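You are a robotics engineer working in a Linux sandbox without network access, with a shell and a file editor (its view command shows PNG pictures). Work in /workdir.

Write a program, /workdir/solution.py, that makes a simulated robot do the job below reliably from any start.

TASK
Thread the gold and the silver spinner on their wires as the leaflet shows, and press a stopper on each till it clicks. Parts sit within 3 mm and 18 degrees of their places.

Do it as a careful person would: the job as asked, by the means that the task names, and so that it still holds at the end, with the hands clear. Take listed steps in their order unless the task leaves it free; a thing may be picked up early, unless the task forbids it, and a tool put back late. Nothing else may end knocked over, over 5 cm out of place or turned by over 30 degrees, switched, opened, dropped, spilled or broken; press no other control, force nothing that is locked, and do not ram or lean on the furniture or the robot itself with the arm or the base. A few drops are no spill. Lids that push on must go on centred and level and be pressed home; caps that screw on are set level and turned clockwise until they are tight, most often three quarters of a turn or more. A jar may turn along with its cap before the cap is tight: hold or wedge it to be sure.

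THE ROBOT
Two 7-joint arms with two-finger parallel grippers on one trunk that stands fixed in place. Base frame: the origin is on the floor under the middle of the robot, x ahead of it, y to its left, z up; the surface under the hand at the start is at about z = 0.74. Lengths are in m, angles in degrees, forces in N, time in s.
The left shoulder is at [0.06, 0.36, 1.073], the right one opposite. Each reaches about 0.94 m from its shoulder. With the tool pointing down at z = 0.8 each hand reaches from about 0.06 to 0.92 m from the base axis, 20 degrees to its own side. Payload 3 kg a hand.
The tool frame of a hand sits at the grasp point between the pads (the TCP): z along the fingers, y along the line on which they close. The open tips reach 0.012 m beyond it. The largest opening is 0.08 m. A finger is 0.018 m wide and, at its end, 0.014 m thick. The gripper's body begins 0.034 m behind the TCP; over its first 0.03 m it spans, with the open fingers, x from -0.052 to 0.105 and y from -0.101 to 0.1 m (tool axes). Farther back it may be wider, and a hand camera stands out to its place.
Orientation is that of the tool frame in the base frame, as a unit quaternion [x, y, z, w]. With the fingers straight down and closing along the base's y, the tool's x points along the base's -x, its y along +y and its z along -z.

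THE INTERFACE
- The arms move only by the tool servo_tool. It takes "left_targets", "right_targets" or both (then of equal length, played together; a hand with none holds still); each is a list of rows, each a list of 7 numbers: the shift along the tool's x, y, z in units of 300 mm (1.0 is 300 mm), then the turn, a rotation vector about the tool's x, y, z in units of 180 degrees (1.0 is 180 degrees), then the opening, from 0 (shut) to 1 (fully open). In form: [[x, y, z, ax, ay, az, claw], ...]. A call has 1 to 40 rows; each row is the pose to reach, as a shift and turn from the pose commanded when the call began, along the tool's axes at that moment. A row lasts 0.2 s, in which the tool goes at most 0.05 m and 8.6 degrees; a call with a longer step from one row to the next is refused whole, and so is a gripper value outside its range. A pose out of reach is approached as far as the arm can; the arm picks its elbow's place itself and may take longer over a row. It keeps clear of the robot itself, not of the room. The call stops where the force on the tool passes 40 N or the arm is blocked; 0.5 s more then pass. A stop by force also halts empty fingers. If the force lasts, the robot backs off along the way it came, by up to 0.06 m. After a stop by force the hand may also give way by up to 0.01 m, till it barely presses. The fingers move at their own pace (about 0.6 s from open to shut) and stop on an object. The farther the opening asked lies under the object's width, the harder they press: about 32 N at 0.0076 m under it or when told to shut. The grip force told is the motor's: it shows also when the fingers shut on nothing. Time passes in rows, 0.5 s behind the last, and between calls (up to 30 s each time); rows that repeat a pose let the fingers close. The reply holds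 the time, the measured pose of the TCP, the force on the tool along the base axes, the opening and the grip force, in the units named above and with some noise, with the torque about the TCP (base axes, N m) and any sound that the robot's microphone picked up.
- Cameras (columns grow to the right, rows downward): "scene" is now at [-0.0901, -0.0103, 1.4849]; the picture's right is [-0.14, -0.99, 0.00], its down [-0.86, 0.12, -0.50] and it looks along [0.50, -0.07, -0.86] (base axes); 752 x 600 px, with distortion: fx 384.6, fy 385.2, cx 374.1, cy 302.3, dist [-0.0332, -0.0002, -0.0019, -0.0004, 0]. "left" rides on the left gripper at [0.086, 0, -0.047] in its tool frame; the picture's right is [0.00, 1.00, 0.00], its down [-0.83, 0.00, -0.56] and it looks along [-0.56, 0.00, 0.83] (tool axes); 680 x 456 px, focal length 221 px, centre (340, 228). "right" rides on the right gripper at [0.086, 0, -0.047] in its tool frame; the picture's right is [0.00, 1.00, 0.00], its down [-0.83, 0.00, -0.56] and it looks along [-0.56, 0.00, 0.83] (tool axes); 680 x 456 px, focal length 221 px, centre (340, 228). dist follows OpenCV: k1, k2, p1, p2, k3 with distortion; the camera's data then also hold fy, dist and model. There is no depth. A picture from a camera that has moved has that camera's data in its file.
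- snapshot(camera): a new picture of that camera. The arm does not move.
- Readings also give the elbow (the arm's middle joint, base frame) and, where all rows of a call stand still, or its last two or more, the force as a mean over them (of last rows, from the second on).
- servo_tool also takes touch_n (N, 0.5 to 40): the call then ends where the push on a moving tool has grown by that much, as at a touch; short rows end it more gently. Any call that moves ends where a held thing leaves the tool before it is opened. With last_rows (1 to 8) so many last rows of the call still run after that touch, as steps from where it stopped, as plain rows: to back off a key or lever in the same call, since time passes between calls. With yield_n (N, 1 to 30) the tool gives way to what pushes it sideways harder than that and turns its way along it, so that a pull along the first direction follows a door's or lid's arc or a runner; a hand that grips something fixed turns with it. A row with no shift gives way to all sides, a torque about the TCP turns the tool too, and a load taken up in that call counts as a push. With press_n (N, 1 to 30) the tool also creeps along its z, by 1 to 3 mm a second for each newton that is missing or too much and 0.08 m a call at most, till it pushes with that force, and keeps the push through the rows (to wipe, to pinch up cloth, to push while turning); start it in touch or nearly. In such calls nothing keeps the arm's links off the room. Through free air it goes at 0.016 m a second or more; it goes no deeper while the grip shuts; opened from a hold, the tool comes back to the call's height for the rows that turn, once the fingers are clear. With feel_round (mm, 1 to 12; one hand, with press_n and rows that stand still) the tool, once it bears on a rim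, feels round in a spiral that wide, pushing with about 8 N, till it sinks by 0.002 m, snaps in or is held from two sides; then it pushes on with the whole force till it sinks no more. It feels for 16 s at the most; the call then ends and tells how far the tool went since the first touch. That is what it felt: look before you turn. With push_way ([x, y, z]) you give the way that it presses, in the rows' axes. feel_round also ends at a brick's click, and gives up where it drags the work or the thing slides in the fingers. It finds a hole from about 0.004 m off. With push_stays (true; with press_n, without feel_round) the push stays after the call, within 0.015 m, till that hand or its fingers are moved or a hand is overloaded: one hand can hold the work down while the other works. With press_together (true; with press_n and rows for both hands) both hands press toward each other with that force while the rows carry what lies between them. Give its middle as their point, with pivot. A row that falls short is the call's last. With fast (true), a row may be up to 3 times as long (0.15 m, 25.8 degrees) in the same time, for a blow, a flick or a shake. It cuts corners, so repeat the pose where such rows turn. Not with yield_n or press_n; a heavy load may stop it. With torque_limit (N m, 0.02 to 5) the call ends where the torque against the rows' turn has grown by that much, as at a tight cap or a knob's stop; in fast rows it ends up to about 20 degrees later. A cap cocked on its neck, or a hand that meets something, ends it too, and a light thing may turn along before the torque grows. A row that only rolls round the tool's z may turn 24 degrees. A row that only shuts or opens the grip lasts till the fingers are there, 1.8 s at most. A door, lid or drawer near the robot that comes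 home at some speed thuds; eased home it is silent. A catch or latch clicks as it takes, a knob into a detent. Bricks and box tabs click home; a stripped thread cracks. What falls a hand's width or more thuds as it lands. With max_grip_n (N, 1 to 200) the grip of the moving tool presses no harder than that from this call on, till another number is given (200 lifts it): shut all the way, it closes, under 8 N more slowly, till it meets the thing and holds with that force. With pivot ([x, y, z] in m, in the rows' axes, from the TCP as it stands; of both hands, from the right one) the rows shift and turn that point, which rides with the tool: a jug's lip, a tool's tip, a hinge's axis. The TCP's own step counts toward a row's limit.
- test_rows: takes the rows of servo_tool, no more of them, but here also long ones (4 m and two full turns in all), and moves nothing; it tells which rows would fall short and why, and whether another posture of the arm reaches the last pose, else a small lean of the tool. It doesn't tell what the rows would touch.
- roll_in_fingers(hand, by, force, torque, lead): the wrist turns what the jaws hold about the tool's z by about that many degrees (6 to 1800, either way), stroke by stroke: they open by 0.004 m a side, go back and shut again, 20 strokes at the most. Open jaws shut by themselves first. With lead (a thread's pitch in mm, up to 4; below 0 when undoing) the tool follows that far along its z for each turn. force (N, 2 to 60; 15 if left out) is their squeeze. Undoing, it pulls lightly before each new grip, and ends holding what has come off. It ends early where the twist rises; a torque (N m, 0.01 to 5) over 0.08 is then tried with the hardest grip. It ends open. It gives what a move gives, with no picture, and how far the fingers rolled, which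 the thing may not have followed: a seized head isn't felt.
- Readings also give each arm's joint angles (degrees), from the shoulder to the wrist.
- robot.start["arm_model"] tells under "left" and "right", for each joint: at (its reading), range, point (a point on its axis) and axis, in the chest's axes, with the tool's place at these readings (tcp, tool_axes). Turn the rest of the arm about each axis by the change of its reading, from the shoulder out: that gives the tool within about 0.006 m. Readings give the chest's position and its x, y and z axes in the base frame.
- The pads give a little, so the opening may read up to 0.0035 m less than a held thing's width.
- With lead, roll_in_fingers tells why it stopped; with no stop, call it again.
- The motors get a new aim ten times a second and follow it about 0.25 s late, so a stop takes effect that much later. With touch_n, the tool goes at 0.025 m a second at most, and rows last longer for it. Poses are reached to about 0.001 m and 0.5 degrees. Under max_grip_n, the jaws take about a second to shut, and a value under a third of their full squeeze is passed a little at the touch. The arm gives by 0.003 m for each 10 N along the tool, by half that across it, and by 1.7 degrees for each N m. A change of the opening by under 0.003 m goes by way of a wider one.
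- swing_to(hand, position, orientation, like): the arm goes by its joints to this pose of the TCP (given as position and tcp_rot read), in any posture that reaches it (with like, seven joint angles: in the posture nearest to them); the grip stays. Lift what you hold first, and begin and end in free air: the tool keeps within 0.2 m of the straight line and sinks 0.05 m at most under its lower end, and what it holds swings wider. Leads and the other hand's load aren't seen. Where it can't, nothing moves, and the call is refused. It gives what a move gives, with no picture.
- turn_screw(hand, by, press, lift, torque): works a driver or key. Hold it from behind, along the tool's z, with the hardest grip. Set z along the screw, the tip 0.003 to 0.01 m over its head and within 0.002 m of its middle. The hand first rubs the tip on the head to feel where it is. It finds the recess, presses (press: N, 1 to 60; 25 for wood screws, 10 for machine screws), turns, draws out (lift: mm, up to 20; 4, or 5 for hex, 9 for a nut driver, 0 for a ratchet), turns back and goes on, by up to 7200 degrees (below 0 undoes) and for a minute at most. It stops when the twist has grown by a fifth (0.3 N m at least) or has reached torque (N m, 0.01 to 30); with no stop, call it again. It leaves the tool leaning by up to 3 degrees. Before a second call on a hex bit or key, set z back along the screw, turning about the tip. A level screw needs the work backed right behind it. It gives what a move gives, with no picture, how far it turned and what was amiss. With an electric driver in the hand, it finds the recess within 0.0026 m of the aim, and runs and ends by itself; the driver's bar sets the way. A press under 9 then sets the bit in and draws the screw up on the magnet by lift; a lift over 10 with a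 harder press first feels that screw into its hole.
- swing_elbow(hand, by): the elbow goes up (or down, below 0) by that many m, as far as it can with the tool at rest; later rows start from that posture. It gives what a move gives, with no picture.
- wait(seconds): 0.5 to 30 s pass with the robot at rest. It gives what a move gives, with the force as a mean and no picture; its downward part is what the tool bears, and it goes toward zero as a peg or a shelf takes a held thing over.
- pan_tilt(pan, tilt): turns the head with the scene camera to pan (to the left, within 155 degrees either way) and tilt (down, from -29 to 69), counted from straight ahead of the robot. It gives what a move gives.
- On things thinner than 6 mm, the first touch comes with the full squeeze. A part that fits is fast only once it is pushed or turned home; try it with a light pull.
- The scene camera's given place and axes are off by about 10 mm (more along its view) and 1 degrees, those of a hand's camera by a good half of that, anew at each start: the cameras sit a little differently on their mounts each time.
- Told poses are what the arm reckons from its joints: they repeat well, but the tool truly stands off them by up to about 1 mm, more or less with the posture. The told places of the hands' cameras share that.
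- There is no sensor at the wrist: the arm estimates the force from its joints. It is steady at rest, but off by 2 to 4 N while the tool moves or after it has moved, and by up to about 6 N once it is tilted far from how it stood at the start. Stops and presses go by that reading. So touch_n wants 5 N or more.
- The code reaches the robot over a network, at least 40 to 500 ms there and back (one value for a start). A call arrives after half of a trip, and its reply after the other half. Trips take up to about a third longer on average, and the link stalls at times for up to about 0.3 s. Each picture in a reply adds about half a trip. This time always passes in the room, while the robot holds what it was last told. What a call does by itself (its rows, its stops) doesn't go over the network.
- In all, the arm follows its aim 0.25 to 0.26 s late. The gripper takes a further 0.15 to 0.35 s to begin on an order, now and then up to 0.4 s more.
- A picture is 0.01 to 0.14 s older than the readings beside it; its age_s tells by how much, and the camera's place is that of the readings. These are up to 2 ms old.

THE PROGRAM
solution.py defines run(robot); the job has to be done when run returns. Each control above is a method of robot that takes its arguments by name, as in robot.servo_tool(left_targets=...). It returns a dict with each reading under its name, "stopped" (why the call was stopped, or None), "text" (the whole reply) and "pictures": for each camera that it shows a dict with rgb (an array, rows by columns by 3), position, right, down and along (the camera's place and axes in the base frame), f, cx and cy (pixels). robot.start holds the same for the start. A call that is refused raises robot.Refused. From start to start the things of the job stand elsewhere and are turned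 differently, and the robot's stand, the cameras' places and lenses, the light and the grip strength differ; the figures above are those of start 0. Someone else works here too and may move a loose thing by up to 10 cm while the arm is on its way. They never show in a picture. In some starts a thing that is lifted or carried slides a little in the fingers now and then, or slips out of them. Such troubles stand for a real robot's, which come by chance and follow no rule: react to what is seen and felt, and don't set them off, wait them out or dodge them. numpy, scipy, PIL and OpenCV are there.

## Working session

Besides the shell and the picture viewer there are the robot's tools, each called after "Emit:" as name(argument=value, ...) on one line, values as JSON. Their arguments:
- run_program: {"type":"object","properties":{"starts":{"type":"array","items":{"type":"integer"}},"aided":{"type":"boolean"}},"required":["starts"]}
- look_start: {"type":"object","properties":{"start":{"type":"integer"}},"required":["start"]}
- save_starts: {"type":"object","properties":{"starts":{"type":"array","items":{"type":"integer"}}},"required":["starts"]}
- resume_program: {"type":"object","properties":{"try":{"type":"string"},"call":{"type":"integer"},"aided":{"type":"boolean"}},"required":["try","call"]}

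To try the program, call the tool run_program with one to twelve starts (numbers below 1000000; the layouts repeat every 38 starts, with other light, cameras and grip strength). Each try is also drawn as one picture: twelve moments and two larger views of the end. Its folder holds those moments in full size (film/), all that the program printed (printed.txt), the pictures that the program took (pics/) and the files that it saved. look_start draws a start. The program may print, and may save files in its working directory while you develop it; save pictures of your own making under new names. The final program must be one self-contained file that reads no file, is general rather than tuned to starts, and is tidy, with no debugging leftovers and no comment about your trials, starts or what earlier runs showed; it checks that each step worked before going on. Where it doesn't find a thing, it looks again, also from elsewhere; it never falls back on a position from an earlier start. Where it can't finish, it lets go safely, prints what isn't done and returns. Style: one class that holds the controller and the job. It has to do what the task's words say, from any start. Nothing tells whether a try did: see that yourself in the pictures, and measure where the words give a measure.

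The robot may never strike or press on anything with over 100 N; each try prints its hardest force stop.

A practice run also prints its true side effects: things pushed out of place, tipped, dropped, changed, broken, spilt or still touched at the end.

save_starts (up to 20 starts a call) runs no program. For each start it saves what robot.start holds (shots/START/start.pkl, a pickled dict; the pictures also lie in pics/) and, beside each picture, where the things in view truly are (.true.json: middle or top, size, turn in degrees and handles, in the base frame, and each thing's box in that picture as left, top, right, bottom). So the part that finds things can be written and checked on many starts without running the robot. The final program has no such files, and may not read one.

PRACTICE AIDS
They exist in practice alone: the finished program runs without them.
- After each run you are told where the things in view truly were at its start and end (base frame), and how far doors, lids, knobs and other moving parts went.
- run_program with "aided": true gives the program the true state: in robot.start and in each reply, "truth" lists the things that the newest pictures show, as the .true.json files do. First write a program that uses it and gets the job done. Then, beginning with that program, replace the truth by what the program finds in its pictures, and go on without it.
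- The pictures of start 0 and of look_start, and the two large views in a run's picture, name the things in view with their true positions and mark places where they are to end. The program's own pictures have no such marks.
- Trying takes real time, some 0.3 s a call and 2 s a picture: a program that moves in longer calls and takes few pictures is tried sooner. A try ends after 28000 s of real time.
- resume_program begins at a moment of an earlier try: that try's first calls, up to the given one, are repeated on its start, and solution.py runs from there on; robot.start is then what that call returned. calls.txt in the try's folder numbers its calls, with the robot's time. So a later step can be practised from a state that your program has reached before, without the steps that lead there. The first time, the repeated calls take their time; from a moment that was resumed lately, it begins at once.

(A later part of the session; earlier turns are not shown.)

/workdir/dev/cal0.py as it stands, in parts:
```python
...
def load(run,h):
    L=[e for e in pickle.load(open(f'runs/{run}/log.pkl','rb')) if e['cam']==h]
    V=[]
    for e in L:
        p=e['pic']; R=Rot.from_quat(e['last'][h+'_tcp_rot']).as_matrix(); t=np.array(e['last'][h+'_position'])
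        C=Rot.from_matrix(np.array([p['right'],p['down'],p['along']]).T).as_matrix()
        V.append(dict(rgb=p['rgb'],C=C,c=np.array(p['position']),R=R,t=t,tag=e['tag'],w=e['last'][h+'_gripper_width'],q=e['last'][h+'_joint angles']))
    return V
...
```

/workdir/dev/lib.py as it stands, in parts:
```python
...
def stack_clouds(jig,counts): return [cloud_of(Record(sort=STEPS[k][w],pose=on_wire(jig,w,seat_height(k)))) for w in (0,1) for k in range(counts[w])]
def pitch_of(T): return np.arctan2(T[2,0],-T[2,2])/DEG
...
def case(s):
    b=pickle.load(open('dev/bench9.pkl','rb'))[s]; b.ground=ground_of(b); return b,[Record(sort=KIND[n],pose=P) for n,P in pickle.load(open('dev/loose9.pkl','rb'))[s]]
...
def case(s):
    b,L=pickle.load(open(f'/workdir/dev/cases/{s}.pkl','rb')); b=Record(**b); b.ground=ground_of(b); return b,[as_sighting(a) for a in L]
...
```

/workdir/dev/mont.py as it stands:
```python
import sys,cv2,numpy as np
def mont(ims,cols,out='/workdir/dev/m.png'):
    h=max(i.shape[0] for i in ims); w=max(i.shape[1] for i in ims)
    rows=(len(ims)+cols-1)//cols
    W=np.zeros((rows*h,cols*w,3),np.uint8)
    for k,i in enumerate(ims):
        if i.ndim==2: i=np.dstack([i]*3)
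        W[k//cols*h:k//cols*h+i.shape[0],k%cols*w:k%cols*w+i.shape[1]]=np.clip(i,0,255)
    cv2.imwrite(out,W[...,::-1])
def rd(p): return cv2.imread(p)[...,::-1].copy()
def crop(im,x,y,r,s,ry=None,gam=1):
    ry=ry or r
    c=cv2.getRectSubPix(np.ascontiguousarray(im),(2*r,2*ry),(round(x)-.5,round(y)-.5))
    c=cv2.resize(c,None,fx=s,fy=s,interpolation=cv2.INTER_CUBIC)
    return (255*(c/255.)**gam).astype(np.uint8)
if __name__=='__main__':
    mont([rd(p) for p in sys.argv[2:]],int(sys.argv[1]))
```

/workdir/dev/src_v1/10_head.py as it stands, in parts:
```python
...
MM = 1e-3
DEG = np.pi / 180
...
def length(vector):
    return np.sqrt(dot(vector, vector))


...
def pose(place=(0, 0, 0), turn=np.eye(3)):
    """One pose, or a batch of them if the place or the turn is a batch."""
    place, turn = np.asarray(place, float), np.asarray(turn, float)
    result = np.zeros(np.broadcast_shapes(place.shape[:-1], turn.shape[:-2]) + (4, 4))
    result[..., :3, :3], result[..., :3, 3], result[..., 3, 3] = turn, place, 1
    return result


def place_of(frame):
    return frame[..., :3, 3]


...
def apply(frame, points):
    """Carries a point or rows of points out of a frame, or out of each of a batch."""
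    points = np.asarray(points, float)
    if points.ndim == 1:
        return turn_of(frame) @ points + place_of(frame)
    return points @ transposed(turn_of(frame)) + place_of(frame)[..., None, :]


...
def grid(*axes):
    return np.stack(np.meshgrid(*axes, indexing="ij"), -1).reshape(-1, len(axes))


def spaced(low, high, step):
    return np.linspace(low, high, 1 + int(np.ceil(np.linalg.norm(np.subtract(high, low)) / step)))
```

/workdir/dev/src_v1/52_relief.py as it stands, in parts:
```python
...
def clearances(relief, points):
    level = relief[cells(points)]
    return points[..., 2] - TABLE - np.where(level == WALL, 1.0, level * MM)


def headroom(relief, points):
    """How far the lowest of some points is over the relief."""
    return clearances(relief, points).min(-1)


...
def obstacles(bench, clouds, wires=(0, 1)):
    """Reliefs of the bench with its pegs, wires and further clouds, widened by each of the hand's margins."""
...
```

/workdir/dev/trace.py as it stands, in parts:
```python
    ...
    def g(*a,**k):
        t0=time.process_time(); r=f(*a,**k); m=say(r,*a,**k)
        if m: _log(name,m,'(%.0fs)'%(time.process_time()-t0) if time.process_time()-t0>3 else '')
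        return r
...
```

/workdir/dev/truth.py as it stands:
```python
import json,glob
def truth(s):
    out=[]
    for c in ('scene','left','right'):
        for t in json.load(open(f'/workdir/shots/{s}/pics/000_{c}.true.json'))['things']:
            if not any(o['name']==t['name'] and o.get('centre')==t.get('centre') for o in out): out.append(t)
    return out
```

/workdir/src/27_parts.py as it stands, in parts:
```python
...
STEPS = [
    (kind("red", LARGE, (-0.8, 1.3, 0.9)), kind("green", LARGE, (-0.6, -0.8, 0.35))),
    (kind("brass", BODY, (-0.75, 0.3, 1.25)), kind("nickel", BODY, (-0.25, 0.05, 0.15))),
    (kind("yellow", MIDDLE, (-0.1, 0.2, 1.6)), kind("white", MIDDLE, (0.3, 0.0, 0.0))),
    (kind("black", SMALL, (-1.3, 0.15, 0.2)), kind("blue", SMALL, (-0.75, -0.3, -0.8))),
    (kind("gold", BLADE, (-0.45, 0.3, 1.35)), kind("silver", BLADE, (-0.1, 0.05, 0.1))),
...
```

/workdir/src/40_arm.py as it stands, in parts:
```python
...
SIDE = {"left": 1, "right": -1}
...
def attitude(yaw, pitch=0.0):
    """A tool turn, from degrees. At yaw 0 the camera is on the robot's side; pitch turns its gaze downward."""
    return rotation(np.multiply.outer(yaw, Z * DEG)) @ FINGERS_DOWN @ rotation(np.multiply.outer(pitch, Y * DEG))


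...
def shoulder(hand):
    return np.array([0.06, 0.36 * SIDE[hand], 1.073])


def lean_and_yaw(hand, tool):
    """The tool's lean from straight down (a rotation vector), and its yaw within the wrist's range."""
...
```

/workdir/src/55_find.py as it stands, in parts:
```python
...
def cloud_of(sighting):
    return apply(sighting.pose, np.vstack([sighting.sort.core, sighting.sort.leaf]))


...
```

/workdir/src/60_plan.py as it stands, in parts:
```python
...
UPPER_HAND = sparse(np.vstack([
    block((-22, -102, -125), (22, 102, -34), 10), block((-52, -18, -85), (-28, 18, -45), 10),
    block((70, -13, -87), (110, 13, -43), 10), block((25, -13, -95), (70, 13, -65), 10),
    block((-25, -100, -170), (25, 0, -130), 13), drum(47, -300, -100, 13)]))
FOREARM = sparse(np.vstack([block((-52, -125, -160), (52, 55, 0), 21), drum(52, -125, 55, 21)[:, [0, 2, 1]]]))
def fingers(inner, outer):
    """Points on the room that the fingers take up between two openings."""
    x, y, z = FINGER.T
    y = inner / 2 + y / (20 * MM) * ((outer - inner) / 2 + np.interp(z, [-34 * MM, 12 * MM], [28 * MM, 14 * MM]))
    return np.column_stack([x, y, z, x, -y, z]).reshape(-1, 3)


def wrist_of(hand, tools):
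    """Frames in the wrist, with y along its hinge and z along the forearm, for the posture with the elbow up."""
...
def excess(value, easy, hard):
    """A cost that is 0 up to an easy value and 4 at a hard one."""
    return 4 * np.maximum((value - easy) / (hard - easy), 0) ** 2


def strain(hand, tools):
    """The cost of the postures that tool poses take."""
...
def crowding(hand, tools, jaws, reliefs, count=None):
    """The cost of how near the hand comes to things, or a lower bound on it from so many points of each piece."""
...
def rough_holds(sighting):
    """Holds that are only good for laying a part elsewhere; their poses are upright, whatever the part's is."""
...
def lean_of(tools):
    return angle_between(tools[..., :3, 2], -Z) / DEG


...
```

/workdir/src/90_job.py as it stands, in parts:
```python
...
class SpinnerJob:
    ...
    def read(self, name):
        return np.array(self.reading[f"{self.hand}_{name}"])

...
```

View /workdir/dev/m.png

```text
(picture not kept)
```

```bash
cd /workdir; export OMP_NUM_THREADS=1; cat /tmp/f1.txt; cat > dev/why.py <<'EOF'
exec(open('/workdir/dev/lib.py').read())
def setting(a):
    s,n,*i=a.split(':'); b,L=case(int(s)); f=[f for f in L if f.sort.name.startswith(n)][int(i[0]) if i else 0]
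    step,w=next((k,w) for k in range(7) for w in (1,0) if STEPS[k][w] is f.sort); done=[STEPS[k][v] for k in range(7) for v in (0,1) if (k,v)<(step,w)]
    C=[cloud_of(g) for g in L if g is not f and not any(g.sort is d for d in done)]+stack_clouds(b.jig,[step+w,step]); return b,f,step,w,C
def why(hand,T,width,R):
    J=apply(T,fingers(width-MM,width+6*MM)); U=apply(T,UPPER_HAND); W=wrist_of(hand,T); F=apply(W,FOREARM); u=clearances(R[6],U); fo=clearances(R[14],F)
    return '%s lean%.0f p%.0f roll%.0f yaw%.0f out%.3f strain%.1f tip%.1f/%.1f upper%.0f/%.0f@%s fore%.0f@%s'%(hand[0],lean_of(T),pitch_of(T),np.arcsin(T[2,1])/DEG,lean_and_yaw(hand,T)[1]/DEG,length(place_of(W)-shoulder(hand)),strain(hand,T),headroom(R[1],J)*1e3,headroom(R[3],J)*1e3,u.min()*1e3,headroom(R[14],U)*1e3,np.rint(UPPER_HAND[u.argmin()]*1e3),fo.min()*1e3,np.rint(FOREARM[fo.argmin()]*1e3))
if __name__=='__main__':
  for a in sys.argv[1:]:
    b,f,step,w,C=setting(a); R=obstacles(b,C); print(a); out=[]
    for h in rough_holds(f):
      for hand in SIDE:
        spin,pitch,x=grid(h.spins,spaced(-60,60,5),[-6,0,6]).T
        T=(h.poses[:,None]@pose(h.waist*Z,attitude(spin,pitch))@pose(-(np.outer(x,X)+9*Z)*MM)).reshape(-1,4,4)
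        c=strain(hand,T)+excess(np.abs(T[:,2,1]),0,.4); T=T[c<60]; c=c[c<60]; J=fingers(h.width-MM,h.width+6*MM)
        if not len(T): continue
        k=np.argsort(c+crowding(hand,T,J,R,200))[:60]; T=T[k]; c=c[k]+crowding(hand,T,J,R); out+=[(c[i],hand,T[i],h.width) for i in np.argsort(c)[:1]]
    for c,hand,T,wd in sorted(out,key=lambda o:o[0])[:2]: print('   %.1f w%d'%(c,wd*1e3),why(hand,T,wd,R))
EOF
python dev/why.py 5:grey:1 8:nick 8:red 16:red 36:green 37:sil 3:gold 7:gold 22:gold 18:sil 12:sil; python - <<'EOF'
import pickle,numpy as np
np.set_printoptions(precision=4,suppress=True)
s=pickle.load(open('/workdir/shots/0/start.pkl','rb')); print(str(s['arm_model']['right'])[:1200])
EOF
```

```text
19 73s TILT white bead 60/0
20 51s 
5:grey:1
   32.9 w17 l lean15 p-15 roll0 yaw-38 out0.743 strain19.8 tip0.7/0.7 upper12/-2@[-22. 102. -34.] fore-2@[-45.  35.  26.]
   69.0 w17 r lean25 p25 roll0 yaw202 out0.758 strain33.7 tip1.9/1.9 upper35/29@[-52.   0. -45.] fore-25@[-37.  15.  37.]
8:nick
   17.2 w15 l lean15 p15 roll0 yaw-186 out0.737 strain15.2 tip1.6/1.6 upper11/-40@[ -25.  -50. -150.] fore31@[  0. -25.  52.]
   23.9 w15 r lean15 p15 roll0 yaw174 out0.745 strain21.7 tip1.6/1.6 upper11/-40@[ -25.  -50. -150.] fore17@[-26.  35.  45.]
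8:red
   8.5 w16 r lean30 p30 roll0 yaw186 out0.721 strain6.5 tip2.7/2.7 upper10/-1@[ -33.  -33. -175.] fore74@[-37. -45.  37.]
   197.4 w16 l lean35 p35 roll0 yaw-219 out0.773 strain55.5 tip-0.8/-0.8 upper7/-30@[  22. -102.  -34.] fore-63@[-26. -65.  45.]
16:red
   4.7 w16 l lean25 p25 roll0 yaw-183 out0.717 strain4.5 tip2.5/2.5 upper8/8@[-52.   9. -45.] fore92@[-26.  35.  45.]
36:green
   12.3 w16 r lean10 p-10 roll0 yaw1 out0.709 strain2.0 tip0.7/-1.2 upper2/-12@[-52.  18. -45.] fore93@[-37.  35.  37.]
37:sil
   24.4 w24 r lean10 p-10 roll0 yaw11 out0.737 strain15.5 tip-0.1/-0.1 upper22/8@[-52. -18. -45.] fore14@[ -50. -125.  -13.]
   26.2 w24 l lean20 p-20 roll0 yaw-9 out0.728 strain9.4 tip-0.4/-0.4 upper17/17@[110.  13. -43.] fore5@[-52.  35. -40.]
3:gold
   4.5 w9 l lean40 p40 roll0 yaw-198 out0.715 strain4.5 tip1.9/1.9 upper9/9@[-52.   0. -45.] fore31@[-26.  35.  45.]
   21.7 w9 r lean40 p40 roll0 yaw172 out0.741 strain18.5 tip1.9/1.9 upper9/9@[-52.   0. -45.] fore7@[ -26. -125.   45.]
7:gold
   9.3 w24 l lean0 p0 roll0 yaw-90 out0.513 strain0.1 tip-0.1/-0.1 upper21/10@[-22.  63. -34.] fore158@[ -26. -125.   45.]
   9.3 w24 r lean0 p0 roll0 yaw90 out0.602 strain0.1 tip-0.1/-0.1 upper21/21@[ 22. -73. -34.] fore146@[-13.  55.  50.]
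22:gold
   0.3 w9 l lean10 p-10 roll0 yaw7 out0.658 strain0.3 tip2.1/2.1 upper30/18@[110.  13. -43.] fore105@[-13. -65.  50.]
   30.2 w24 l lean0 p0 roll0 yaw-113 out0.668 strain0.3 tip-1.5/-1.5 upper25/15@[-13. -44. -34.] fore115@[ -37. -105.   37.]
18:sil
   10.3 w24 r lean45 p45 roll0 yaw238 out0.609 strain1.4 tip0.1/0.1 upper10/-6@[-52.   0. -45.] fore50@[-37.  55.  37.]
   56.2 w9 r lean50 p50 roll0 yaw228 out0.607 strain2.0 tip0.1/0.1 upper-5/-23@[-52. -18. -45.] fore31@[-26.  35.  45.]
12:sil
   5.0 w9 r lean5 p-5 roll0 yaw40 out0.643 strain0.2 tip0.6/0.6 upper5/-9@[ -22. -102.  -34.] fore23@[-45. -65.  26.]
   11.2 w24 r lean15 p-15 roll0 yaw40 out0.638 strain0.3 tip0.7/0.7 upper2/-12@[ -22. -102.  -34.] fore7@[-45. -25.  26.]
{'at': [2.41, -1.2, -0.91, 118.84, -0.03, 62.34, 1.49], 'range': [[-164.0, 164.0], [-99.0, 99.0], [-164.0, 164.0], [6.0, 174.0], [-164.0, 164.0], [-33.0, 179.0], [-209.0, 119.0]], 'point': [[0.06, -0.36, 0.0], [0.06, -0.36, 0.0], [0.0534, -0.3603, 0.3159], [0.1358, -0.3581, 0.3177], [0.5141, -0.3482, 0.2126], [0.5141, -0.3482, 0.2126], [0.6021, -0.3459, 0.1056]], 'axis': [[0.0, 0.0, 1.0], [-0.042, 0.9991, 0.0], [-0.021, -0.0009, 0.9998], [-0.0261, 0.9997, 0.0003], [0.8856, 0.0233, -0.4639], [-0.0264, 0.9997, -0.0002], [0.0003, -0.0002, -1.0]], 'slides': [False, False, False, False, False, False, False], 'tcp': [0.6022, -0.3459, 0.0056], 'tool_axes': [[-1.0, -0.0005, -0.0003], [-0.0005, 1.0, -0.0002], [0.0003, -0.0002, -1.0]]}
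```

```bash
cd /workdir && ls && wc -l src/*.py dev/*.py && cat /tmp/f1.txt | tail -40; ps aux | grep python | head
```

```text
dev
pics
runs
shots
solution.py
src
start0
    99 src/10_head.py
   112 src/20_shapes.py
    32 src/25_kit.py
    83 src/27_parts.py
   136 src/30_vision.py
    94 src/35_camera.py
    51 src/40_arm.py
    71 src/50_scene.py
    56 src/52_relief.py
   173 src/55_find.py
   196 src/60_plan.py
   508 src/90_job.py
    37 dev/base.py
    30 dev/blade0.py
    15 dev/blade1.py
     9 dev/body0.py
    22 dev/body1.py
     7 dev/bore0.py
    48 dev/cal0.py
     8 dev/cal9.py
    18 dev/edge0.py
    71 dev/exp1.py
    24 dev/exp2.py
    27 dev/exp3.py
    19 dev/exp4.py
    23 dev/exp5.py
    15 dev/exp6.py
     3 dev/exp7.py
    19 dev/fing0.py
    25 dev/fix0.py
    17 dev/grid.py
     8 dev/hand0.py
    41 dev/jig0.py
    23 dev/leaf0.py
   104 dev/lib.py
    34 dev/meas.py
     9 dev/meas2.py
    17 dev/mont.py
    17 dev/ortho0.py
    30 dev/pad0.py
     9 dev/pad9.py
    15 dev/part0.py
    13 dev/part1.py
     4 dev/part2.py
     9 dev/part3.py
    12 dev/part4.py
    15 dev/plan0.py
    15 dev/scene0.py
     8 dev/show0.py
     9 dev/sub.py
     9 dev/tab0.py
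    81 dev/trace.py
     7 dev/truth.py
     5 dev/v8.py
    19 dev/why.py
    11 dev/wire0.py
  2572 total
19 73s TILT white bead 60/0
20 51s 
30 77s 
31 55s 
34 44s 
35 64s 
agent     5113  0.0  0.0   4320  2628 ?        S    19:01   0:00 grep python
```

```bash
cd /workdir && cat src/10_head.py src/20_shapes.py src/25_kit.py src/27_parts.py
```

```text
"""Threads the gold and the silver pike spinner on the jig's wires and caps them.

All lengths are in metres and all poses are 4 x 4 matrices in the base frame,
unless a name or a docstring says otherwise.
"""
import itertools
from types import SimpleNamespace as Record

import cv2
import numpy as np
from scipy import ndimage
from scipy.optimize import least_squares
from scipy.spatial.transform import Rotation

MM = 1e-3
DEG = np.pi / 180
X, Y, Z = np.eye(3)
TABLE = 0.74


# ---------------------------------------------------------------- geometry

def dot(a, b):
    return np.einsum("...i,...i->...", a, b)


def length(vector):
    return np.sqrt(dot(vector, vector))


def unit(vector):
    return vector / (length(vector)[..., None] + 1e-12)


def rotation(vector):
    return Rotation.from_rotvec(vector).as_matrix()


def spun(degrees):
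    """Turns about z."""
    return rotation(np.multiply.outer(degrees, DEG * Z))


def rotation_vector(matrix):
    return Rotation.from_matrix(matrix).as_rotvec()


def angle_between(a, b):
    return np.arccos(np.clip(dot(unit(a), unit(b)), -1, 1))


def pose(place=(0, 0, 0), turn=np.eye(3)):
    """One pose, or a batch of them if the place or the turn is a batch."""
    place, turn = np.asarray(place, float), np.asarray(turn, float)
    result = np.zeros(np.broadcast_shapes(place.shape[:-1], turn.shape[:-2]) + (4, 4))
    result[..., :3, :3], result[..., :3, 3], result[..., 3, 3] = turn, place, 1
    return result


def place_of(frame):
    return frame[..., :3, 3]


def turn_of(frame):
    return frame[..., :3, :3]


def transposed(matrices):
    return np.ascontiguousarray(np.swapaxes(matrices, -1, -2))


def inverse(frame):
    return np.linalg.inv(frame)


def apply(frame, points):
    """Carries a point or rows of points out of a frame, or out of each of a batch."""
    points = np.asarray(points, float)
    if points.ndim == 1:
        return turn_of(frame) @ points + place_of(frame)
    return points @ transposed(turn_of(frame)) + place_of(frame)[..., None, :]


def shifted(frame, shift):
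    return pose(place_of(frame) + shift, turn_of(frame))


def altered(record, **changes):
    return Record(**{**vars(record), **changes})


def grid(*axes):
    return np.stack(np.meshgrid(*axes, indexing="ij"), -1).reshape(-1, len(axes))


def spaced(low, high, step):
    return np.linspace(low, high, 1 + int(np.ceil(np.linalg.norm(np.subtract(high, low)) / step)))


# ---------------------------------------------------------------- shapes
# A shape is what a thing shows of itself as edges. Its makers take millimetres.
# A crease row: point, tangent, the normals of two faces, and the least cosine
# between one of these and the line of sight at which the crease is seen.
# A flank row (the side of a turned part): centre, radius, normal (outward, up).

def line(start, end, count, face=Z, least=-1.0):
    start, end = np.array(start, float), np.array(end, float)
    return [[*(start + (end - start) * (k + 0.5) / count) * MM, *unit(end - start), *face, *face, least]
            for k in range(count)]


def frame_lines(corners, step):
    return [row for a, b in zip(corners, np.roll(corners, -1, axis=0))
            for row in line(a, b, max(2, round(np.linalg.norm(b - a) / step)))]


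def rectangle(x, y, z, half_x, half_y, step):
    return frame_lines([(x + i * half_x, y + j * half_y, z) for i, j in ((-1, -1), (1, -1), (1, 1), (-1, 1))], step)


def ring(radius, z, slopes, count, least=0.1):
    """A circle round the z axis; slopes are the elevations of its two faces' normals in degrees."""
    rows = []
    for angle in (np.arange(count) + 0.5) * 2 * np.pi / count:
        out = np.cos(angle) * X + np.sin(angle) * Y
        first, second = (np.cos(s * DEG) * out + np.sin(s * DEG) * Z for s in slopes)
        rows.append([*(radius * out + z * Z) * MM, *np.cross(Z, out), *first, *second, least])
    return rows


def flank(profile, step, x=0.0):
    """The side of a turned part from its profile of (radius, z) pairs, bottom first."""
    rows = []
    for low, high in itertools.pairwise(np.array(profile, float)):
        count = max(1, round(np.linalg.norm(high - low) / step))
        widening, rise = unit(high - low)
        for radius, z in low + np.outer((np.arange(count) + 0.5) / count, high - low):
            rows.append([x * MM, 0, z * MM, radius * MM, rise, -widening])
    return rows


def shape(creases=(), flanks=(), ball=0.0, stripes=()):
    """Stripes are crease rows that show as thin dark lines."""
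    return Record(creases=np.reshape([*stripes, *creases], (-1, 13)), stripes=len(stripes),
                  flanks=np.reshape(flanks, (-1, 6)), ball=ball * MM)


def outline(form, poses, eye):
    """For a batch of poses: edge points, the normals of their planes of sight, and which are seen."""
    eye = np.einsum("bji,bj->bi", turn_of(poses), eye - place_of(poses))[:, None]
    rows = form.creases
    sight = unit(eye - rows[:, :3])
    points = [np.broadcast_to(rows[:, :3], sight.shape)]
    normals = [np.cross(rows[:, 3:6], sight)]
    seen = [np.maximum(dot(sight, rows[:, 6:9]), dot(sight, rows[:, 9:12])) > rows[:, 12]]
    if len(form.flanks):
        centre, (radius, outward, upward) = form.flanks[:, :3], form.flanks[:, 3:].T
        reach = eye - centre
        toward = unit(reach * [1, 1, 0])
        cosine = (radius - upward * reach[..., 2] / outward) / np.hypot(reach[..., 0], reach[..., 1])
        sine = np.sqrt(np.clip(1 - cosine ** 2, 0, 1))
        for side in (-1, 1):
            out = np.clip(cosine, -1, 1)[..., None] * toward + sine[..., None] * (toward @ spun(side * 90))
            points.append(centre + radius[:, None] * out)
            normals.append(outward[:, None] * out + upward[:, None] * Z)
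            seen.append(sine > 0.3)
    if form.ball:
        toward = unit(eye)
        first = unit(np.cross(toward, Z + 1e-3 * X))
        angles = np.arange(28)[:, None] * 2 * np.pi / 28
        sine = form.ball / np.linalg.norm(eye, axis=-1, keepdims=True)
        out = sine * toward + np.sqrt(np.abs(1 - sine ** 2)) * (np.cos(angles) * first
                                                               + np.sin(angles) * np.cross(toward, first))
        points.append(form.ball * out)
        normals.append(out)
        seen.append(np.abs(out[..., 2]) < 0.92)
    return (apply(poses, np.concatenate(points, 1)),
            np.concatenate(normals, 1) @ transposed(turn_of(poses)), np.concatenate(seen, 1))


def turned(profile):
    """Points that cover a turned solid densely, from its profile of (radius, z) pairs."""
    radius, z = np.vstack([spaced(low, high, 0.7) for low, high in itertools.pairwise(profile)]).T
    turns = rotation(np.outer(spaced(0, 2 * np.pi, 0.7 / radius.max()), Z))
    return apply(pose(turn=turns), np.outer(radius, X) + np.outer(z, Z)).reshape(-1, 3) * MM


def block(low, high, step):
    """Points that cover the faces of a box."""
    points = grid(*(spaced(a, b, step) for a, b in zip(low, high)))
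    return points[np.any((points == low) | (points == high), axis=1)] * MM


def circle(radius, count):
    return radius * spun(np.arange(count) * 360 / count) @ X


def drum(radius, low, high, step):
    """Points that cover the side of a cylinder round the z axis."""
    return np.vstack([circle(radius, 24) + z * Z for z in spaced(low, high, step)]) * MM


def sparse(points, count=None):
    """So many of the points, or all, in such an order that the first ones are spread as widely as can be."""
    chosen, distance = [], np.full(len(points), np.inf)
    for _ in range(count or len(points)):
        chosen.append(points[distance.argmax()])
        distance = np.minimum(distance, np.linalg.norm(points - chosen[-1], axis=1))
    return np.array(chosen)


# ---------------------------------------------------------------- the bench

def pads_shape(opening):
    edges = np.array([[(9.5, 2, 10.1), (9.5, 7, 10.1)], [(9.5, 9.08, 8), (9.5, 9.08, -3.5)],
                      [(7.5, 8.15, -4.9), (-6.5, 8.15, -4.9)], [(-8.1, 2, -4.9), (-8.1, 7, -4.9)]])
    return shape([row for side in (-1, 1) for start, end in (edges + Y * opening / 2 / MM) * [1, side, 1]
                  for row in line(start, end, 6)])


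def leaflet_panel(left, right, bottom, top, step):
    return frame_lines([u * X + v * LEAFLET_UP for u, v in ((left, bottom), (right, bottom), (right, top), (left, top))],
                       step)


WIRE_X, WIRE_TIP, CHUCK_TOP, BOARD_TOP, COLLAR_TOP = 55 * MM, 143 * MM, 47 * MM, 9 * MM, 15 * MM
LEAFLET_UP = rotation(-30 * DEG * X) @ Z
# The pegs of the right board in millimetres (x, y, top); the left board mirrors them.
PEGS = np.array([(-60, 45, 28), (0, -25, 28), (0, 45, 28), (55, 45, 60), (-60, -25, 38), (60, -25, 27), (-60, -65, 29)])

TABLE_SHAPE = shape(line((-400, -590, 0), (-400, 440, 0), 30) + line((-240, 600, 0), (380, 600, 0), 20)
                    + line((-390, -600, 0), (380, -600, 0), 20))
LEAFLET_SHAPE = shape(leaflet_panel(-210.5, 210.5, 5.5, 320, 30) + leaflet_panel(9.3, 192.4, 16, 84.8, 15))
BOARD_SHAPE = shape(rectangle(0, 0, 7, 99.8, 89.6, 12) + rectangle(0, -79.2, 7.6, 42.7, 7.2, 12))


def jig_shape(bare_from):
    """The jig's two labels, and its wires from the heights at which they are bare."""
    return shape([row for x in (-55, 55) for row in rectangle(x, -25.4, 25.2, 32.25, 9.72, 5)],
                 [row for x, low in zip((-55, 55), bare_from) if low < 138 * MM
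                  for row in flank([(1, low / MM), (1, 141)], 3, x)])


# ---------------------------------------------------------------- the kit
# A part's frame has its origin in the middle of the bore, and z up along the bore as it sits on the wire.

def family(name, profile, form, mouths, tilts, leaf=np.empty((0, 3)), waist=0.0):
    """What parts of one form share. Mouths are the open ends (1 is the top), tilts the turns about y at
    which such a part rests, and the waist is the height at which it is gripped."""
    core, half = turned([(1.5, profile[0][1]), *profile, (1.5, profile[-1][1])]), profile[-1][1]
    outside = sparse(np.vstack([core, leaf]), 80)
    middle = (outside.min(0) + outside.max(0)) / 2 * bool(len(leaf))
    inside = sparse(leaf if len(leaf) else core, 40)
    bores = [row for end in mouths for row in ring(1.6, end * (half - 0.9), (end * 90,) * 2, 10, least=0.6)]
    return Record(family=name, shape=form, core=core, leaf=leaf, mouths=mouths, tilts=tilts, waist=waist * MM,
                  detail=altered(form, creases=np.vstack([form.creases, bores])),
                  half=half * MM, radius=max(profile)[0] * MM, outside=outside, middle=middle,
                  inside=0.6 * inside + 0.4 * inside.mean(0), extent=np.linalg.norm(outside - middle, axis=1).max())


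def bead(radius, half):
    profile = [(np.sqrt(radius ** 2 - z ** 2), z) for z in np.linspace(-half, half, 9)]
    return family("bead", profile, shape(ball=radius - 0.2), [1, -1], [0])


def body():
    profile = [(5.3, -13), (6.7, -11), (6.8, -8), (6.75, -4), (6.45, 0), (5.85, 4), (4.95, 8), (2.9, 13)]
    form = shape(ring(2.9, 13, (25, 90), 12) + ring(5.3, -13, (-20, -90), 14), flank(profile, 1.5),
                 stripes=ring(6.7, -8, (0, 0), 28, least=0.15) + ring(6.7, -4, (0, 0), 28, least=0.15))
    return family("body", profile, form, [1, -1], [0, 90], waist=-5)


def stopper():
    form = shape(ring(4.1, 6.5, (45, 90), 14) + ring(5.9, 4.4, (0, 45), 18) + ring(5.9, -6.0, (0, -90), 18),
                 flank([(5.9, -5), (5.9, 4)], 1.5))
    return family("stopper", [(6, -6.5), (6, 4.4), (4.1, 6.5)], form, [-1], [0, 90, 180])


def leaf_points(angles, share=1.0):
    """Points round a blade's leaf in millimetres, at a share of its width."""
    return ([8.6, 0, 0.65] + np.outer(1 - np.cos(angles), [11.1, 0, -17.75])
            + np.outer(share * 11.93 * np.sin(angles) * (1 - 0.23 * np.cos(angles)), Y))


def blade():
    sleeve = [(3.9, -5.4), (3.9, 5.4)]
    rim = [row for a, b in itertools.pairwise(leaf_points(np.linspace(0.25, 2 * np.pi - 0.25, 49))) for row in line(a, b, 1)]
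    form = shape(rim + ring(3.9, 5.4, (0, 90), 12) + ring(3.9, -5.4, (0, -90), 12), flank(sleeve, 2))
    leaf = [leaf_points(np.linspace(0, np.pi, 90), share) * MM for share in np.linspace(-1, 1, 35)]
    return family("blade", sleeve, form, [1, -1], [-40, 120], np.vstack([*leaf, block((4, -1, 0), (9, 1, 2), 0.7)]))


def kind(name, its_family, colour):
    """A kind of part; its colour is its usual tint against the table."""
    return Record(name=f"{name} {its_family.family}", colour=np.array(colour), **vars(its_family))


LARGE, MIDDLE, SMALL, BODY, BLADE = bead(8, 7.4), bead(7, 6.4), bead(6, 5.3), body(), blade()
LEAF_WAIST, LEAF_WIDTH = np.array([22, 0, -20.7]) * MM, 24.5 * MM
WIRES = ("gold", "silver")
# The leaflet's steps: what goes on the gold wire and what on the silver one.
STEPS = [
    (kind("red", LARGE, (-0.8, 1.3, 0.9)), kind("green", LARGE, (-0.6, -0.8, 0.35))),
    (kind("brass", BODY, (-0.75, 0.3, 1.25)), kind("nickel", BODY, (-0.25, 0.05, 0.15))),
    (kind("yellow", MIDDLE, (-0.1, 0.2, 1.6)), kind("white", MIDDLE, (0.3, 0.0, 0.0))),
    (kind("black", SMALL, (-1.3, 0.15, 0.2)), kind("blue", SMALL, (-0.75, -0.3, -0.8))),
    (kind("gold", BLADE, (-0.45, 0.3, 1.35)), kind("silver", BLADE, (-0.1, 0.05, 0.1))),
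    (kind("orange", SMALL, (-0.5, 0.8, 1.15)), kind("pink", SMALL, (-0.2, 0.7, 0.0))),
    (kind("grey", stopper(), (-0.3, 0.0, -0.1)),) * 2,
]
BLADE_STEP, DROOP = 4, 9 * DEG
FORK = np.array([18, 0, -1]) * MM  # where the TCP is, in a blade's frame, when the fingers straddle its leaf


def on_wire(jig, wire, height, spin=0.0):
    """The pose of a part on a wire; at spin 0 (degrees) its x points outward, as a blade's has to."""
    return jig @ pose(turn=rotation(np.pi * (1 - wire) * Z)) @ pose(WIRE_X * X + np.multiply.outer(height, Z), spun(spin))


def seat_height(step):
    """How high over the table the middle of a step's part ends."""
    if STEPS[step][0].family == "stopper":
        return WIRE_TIP - 2.5 * MM
    return CHUCK_TOP + sum(2 * sort.half for sort, _ in STEPS[:step]) + STEPS[step][0].half
```

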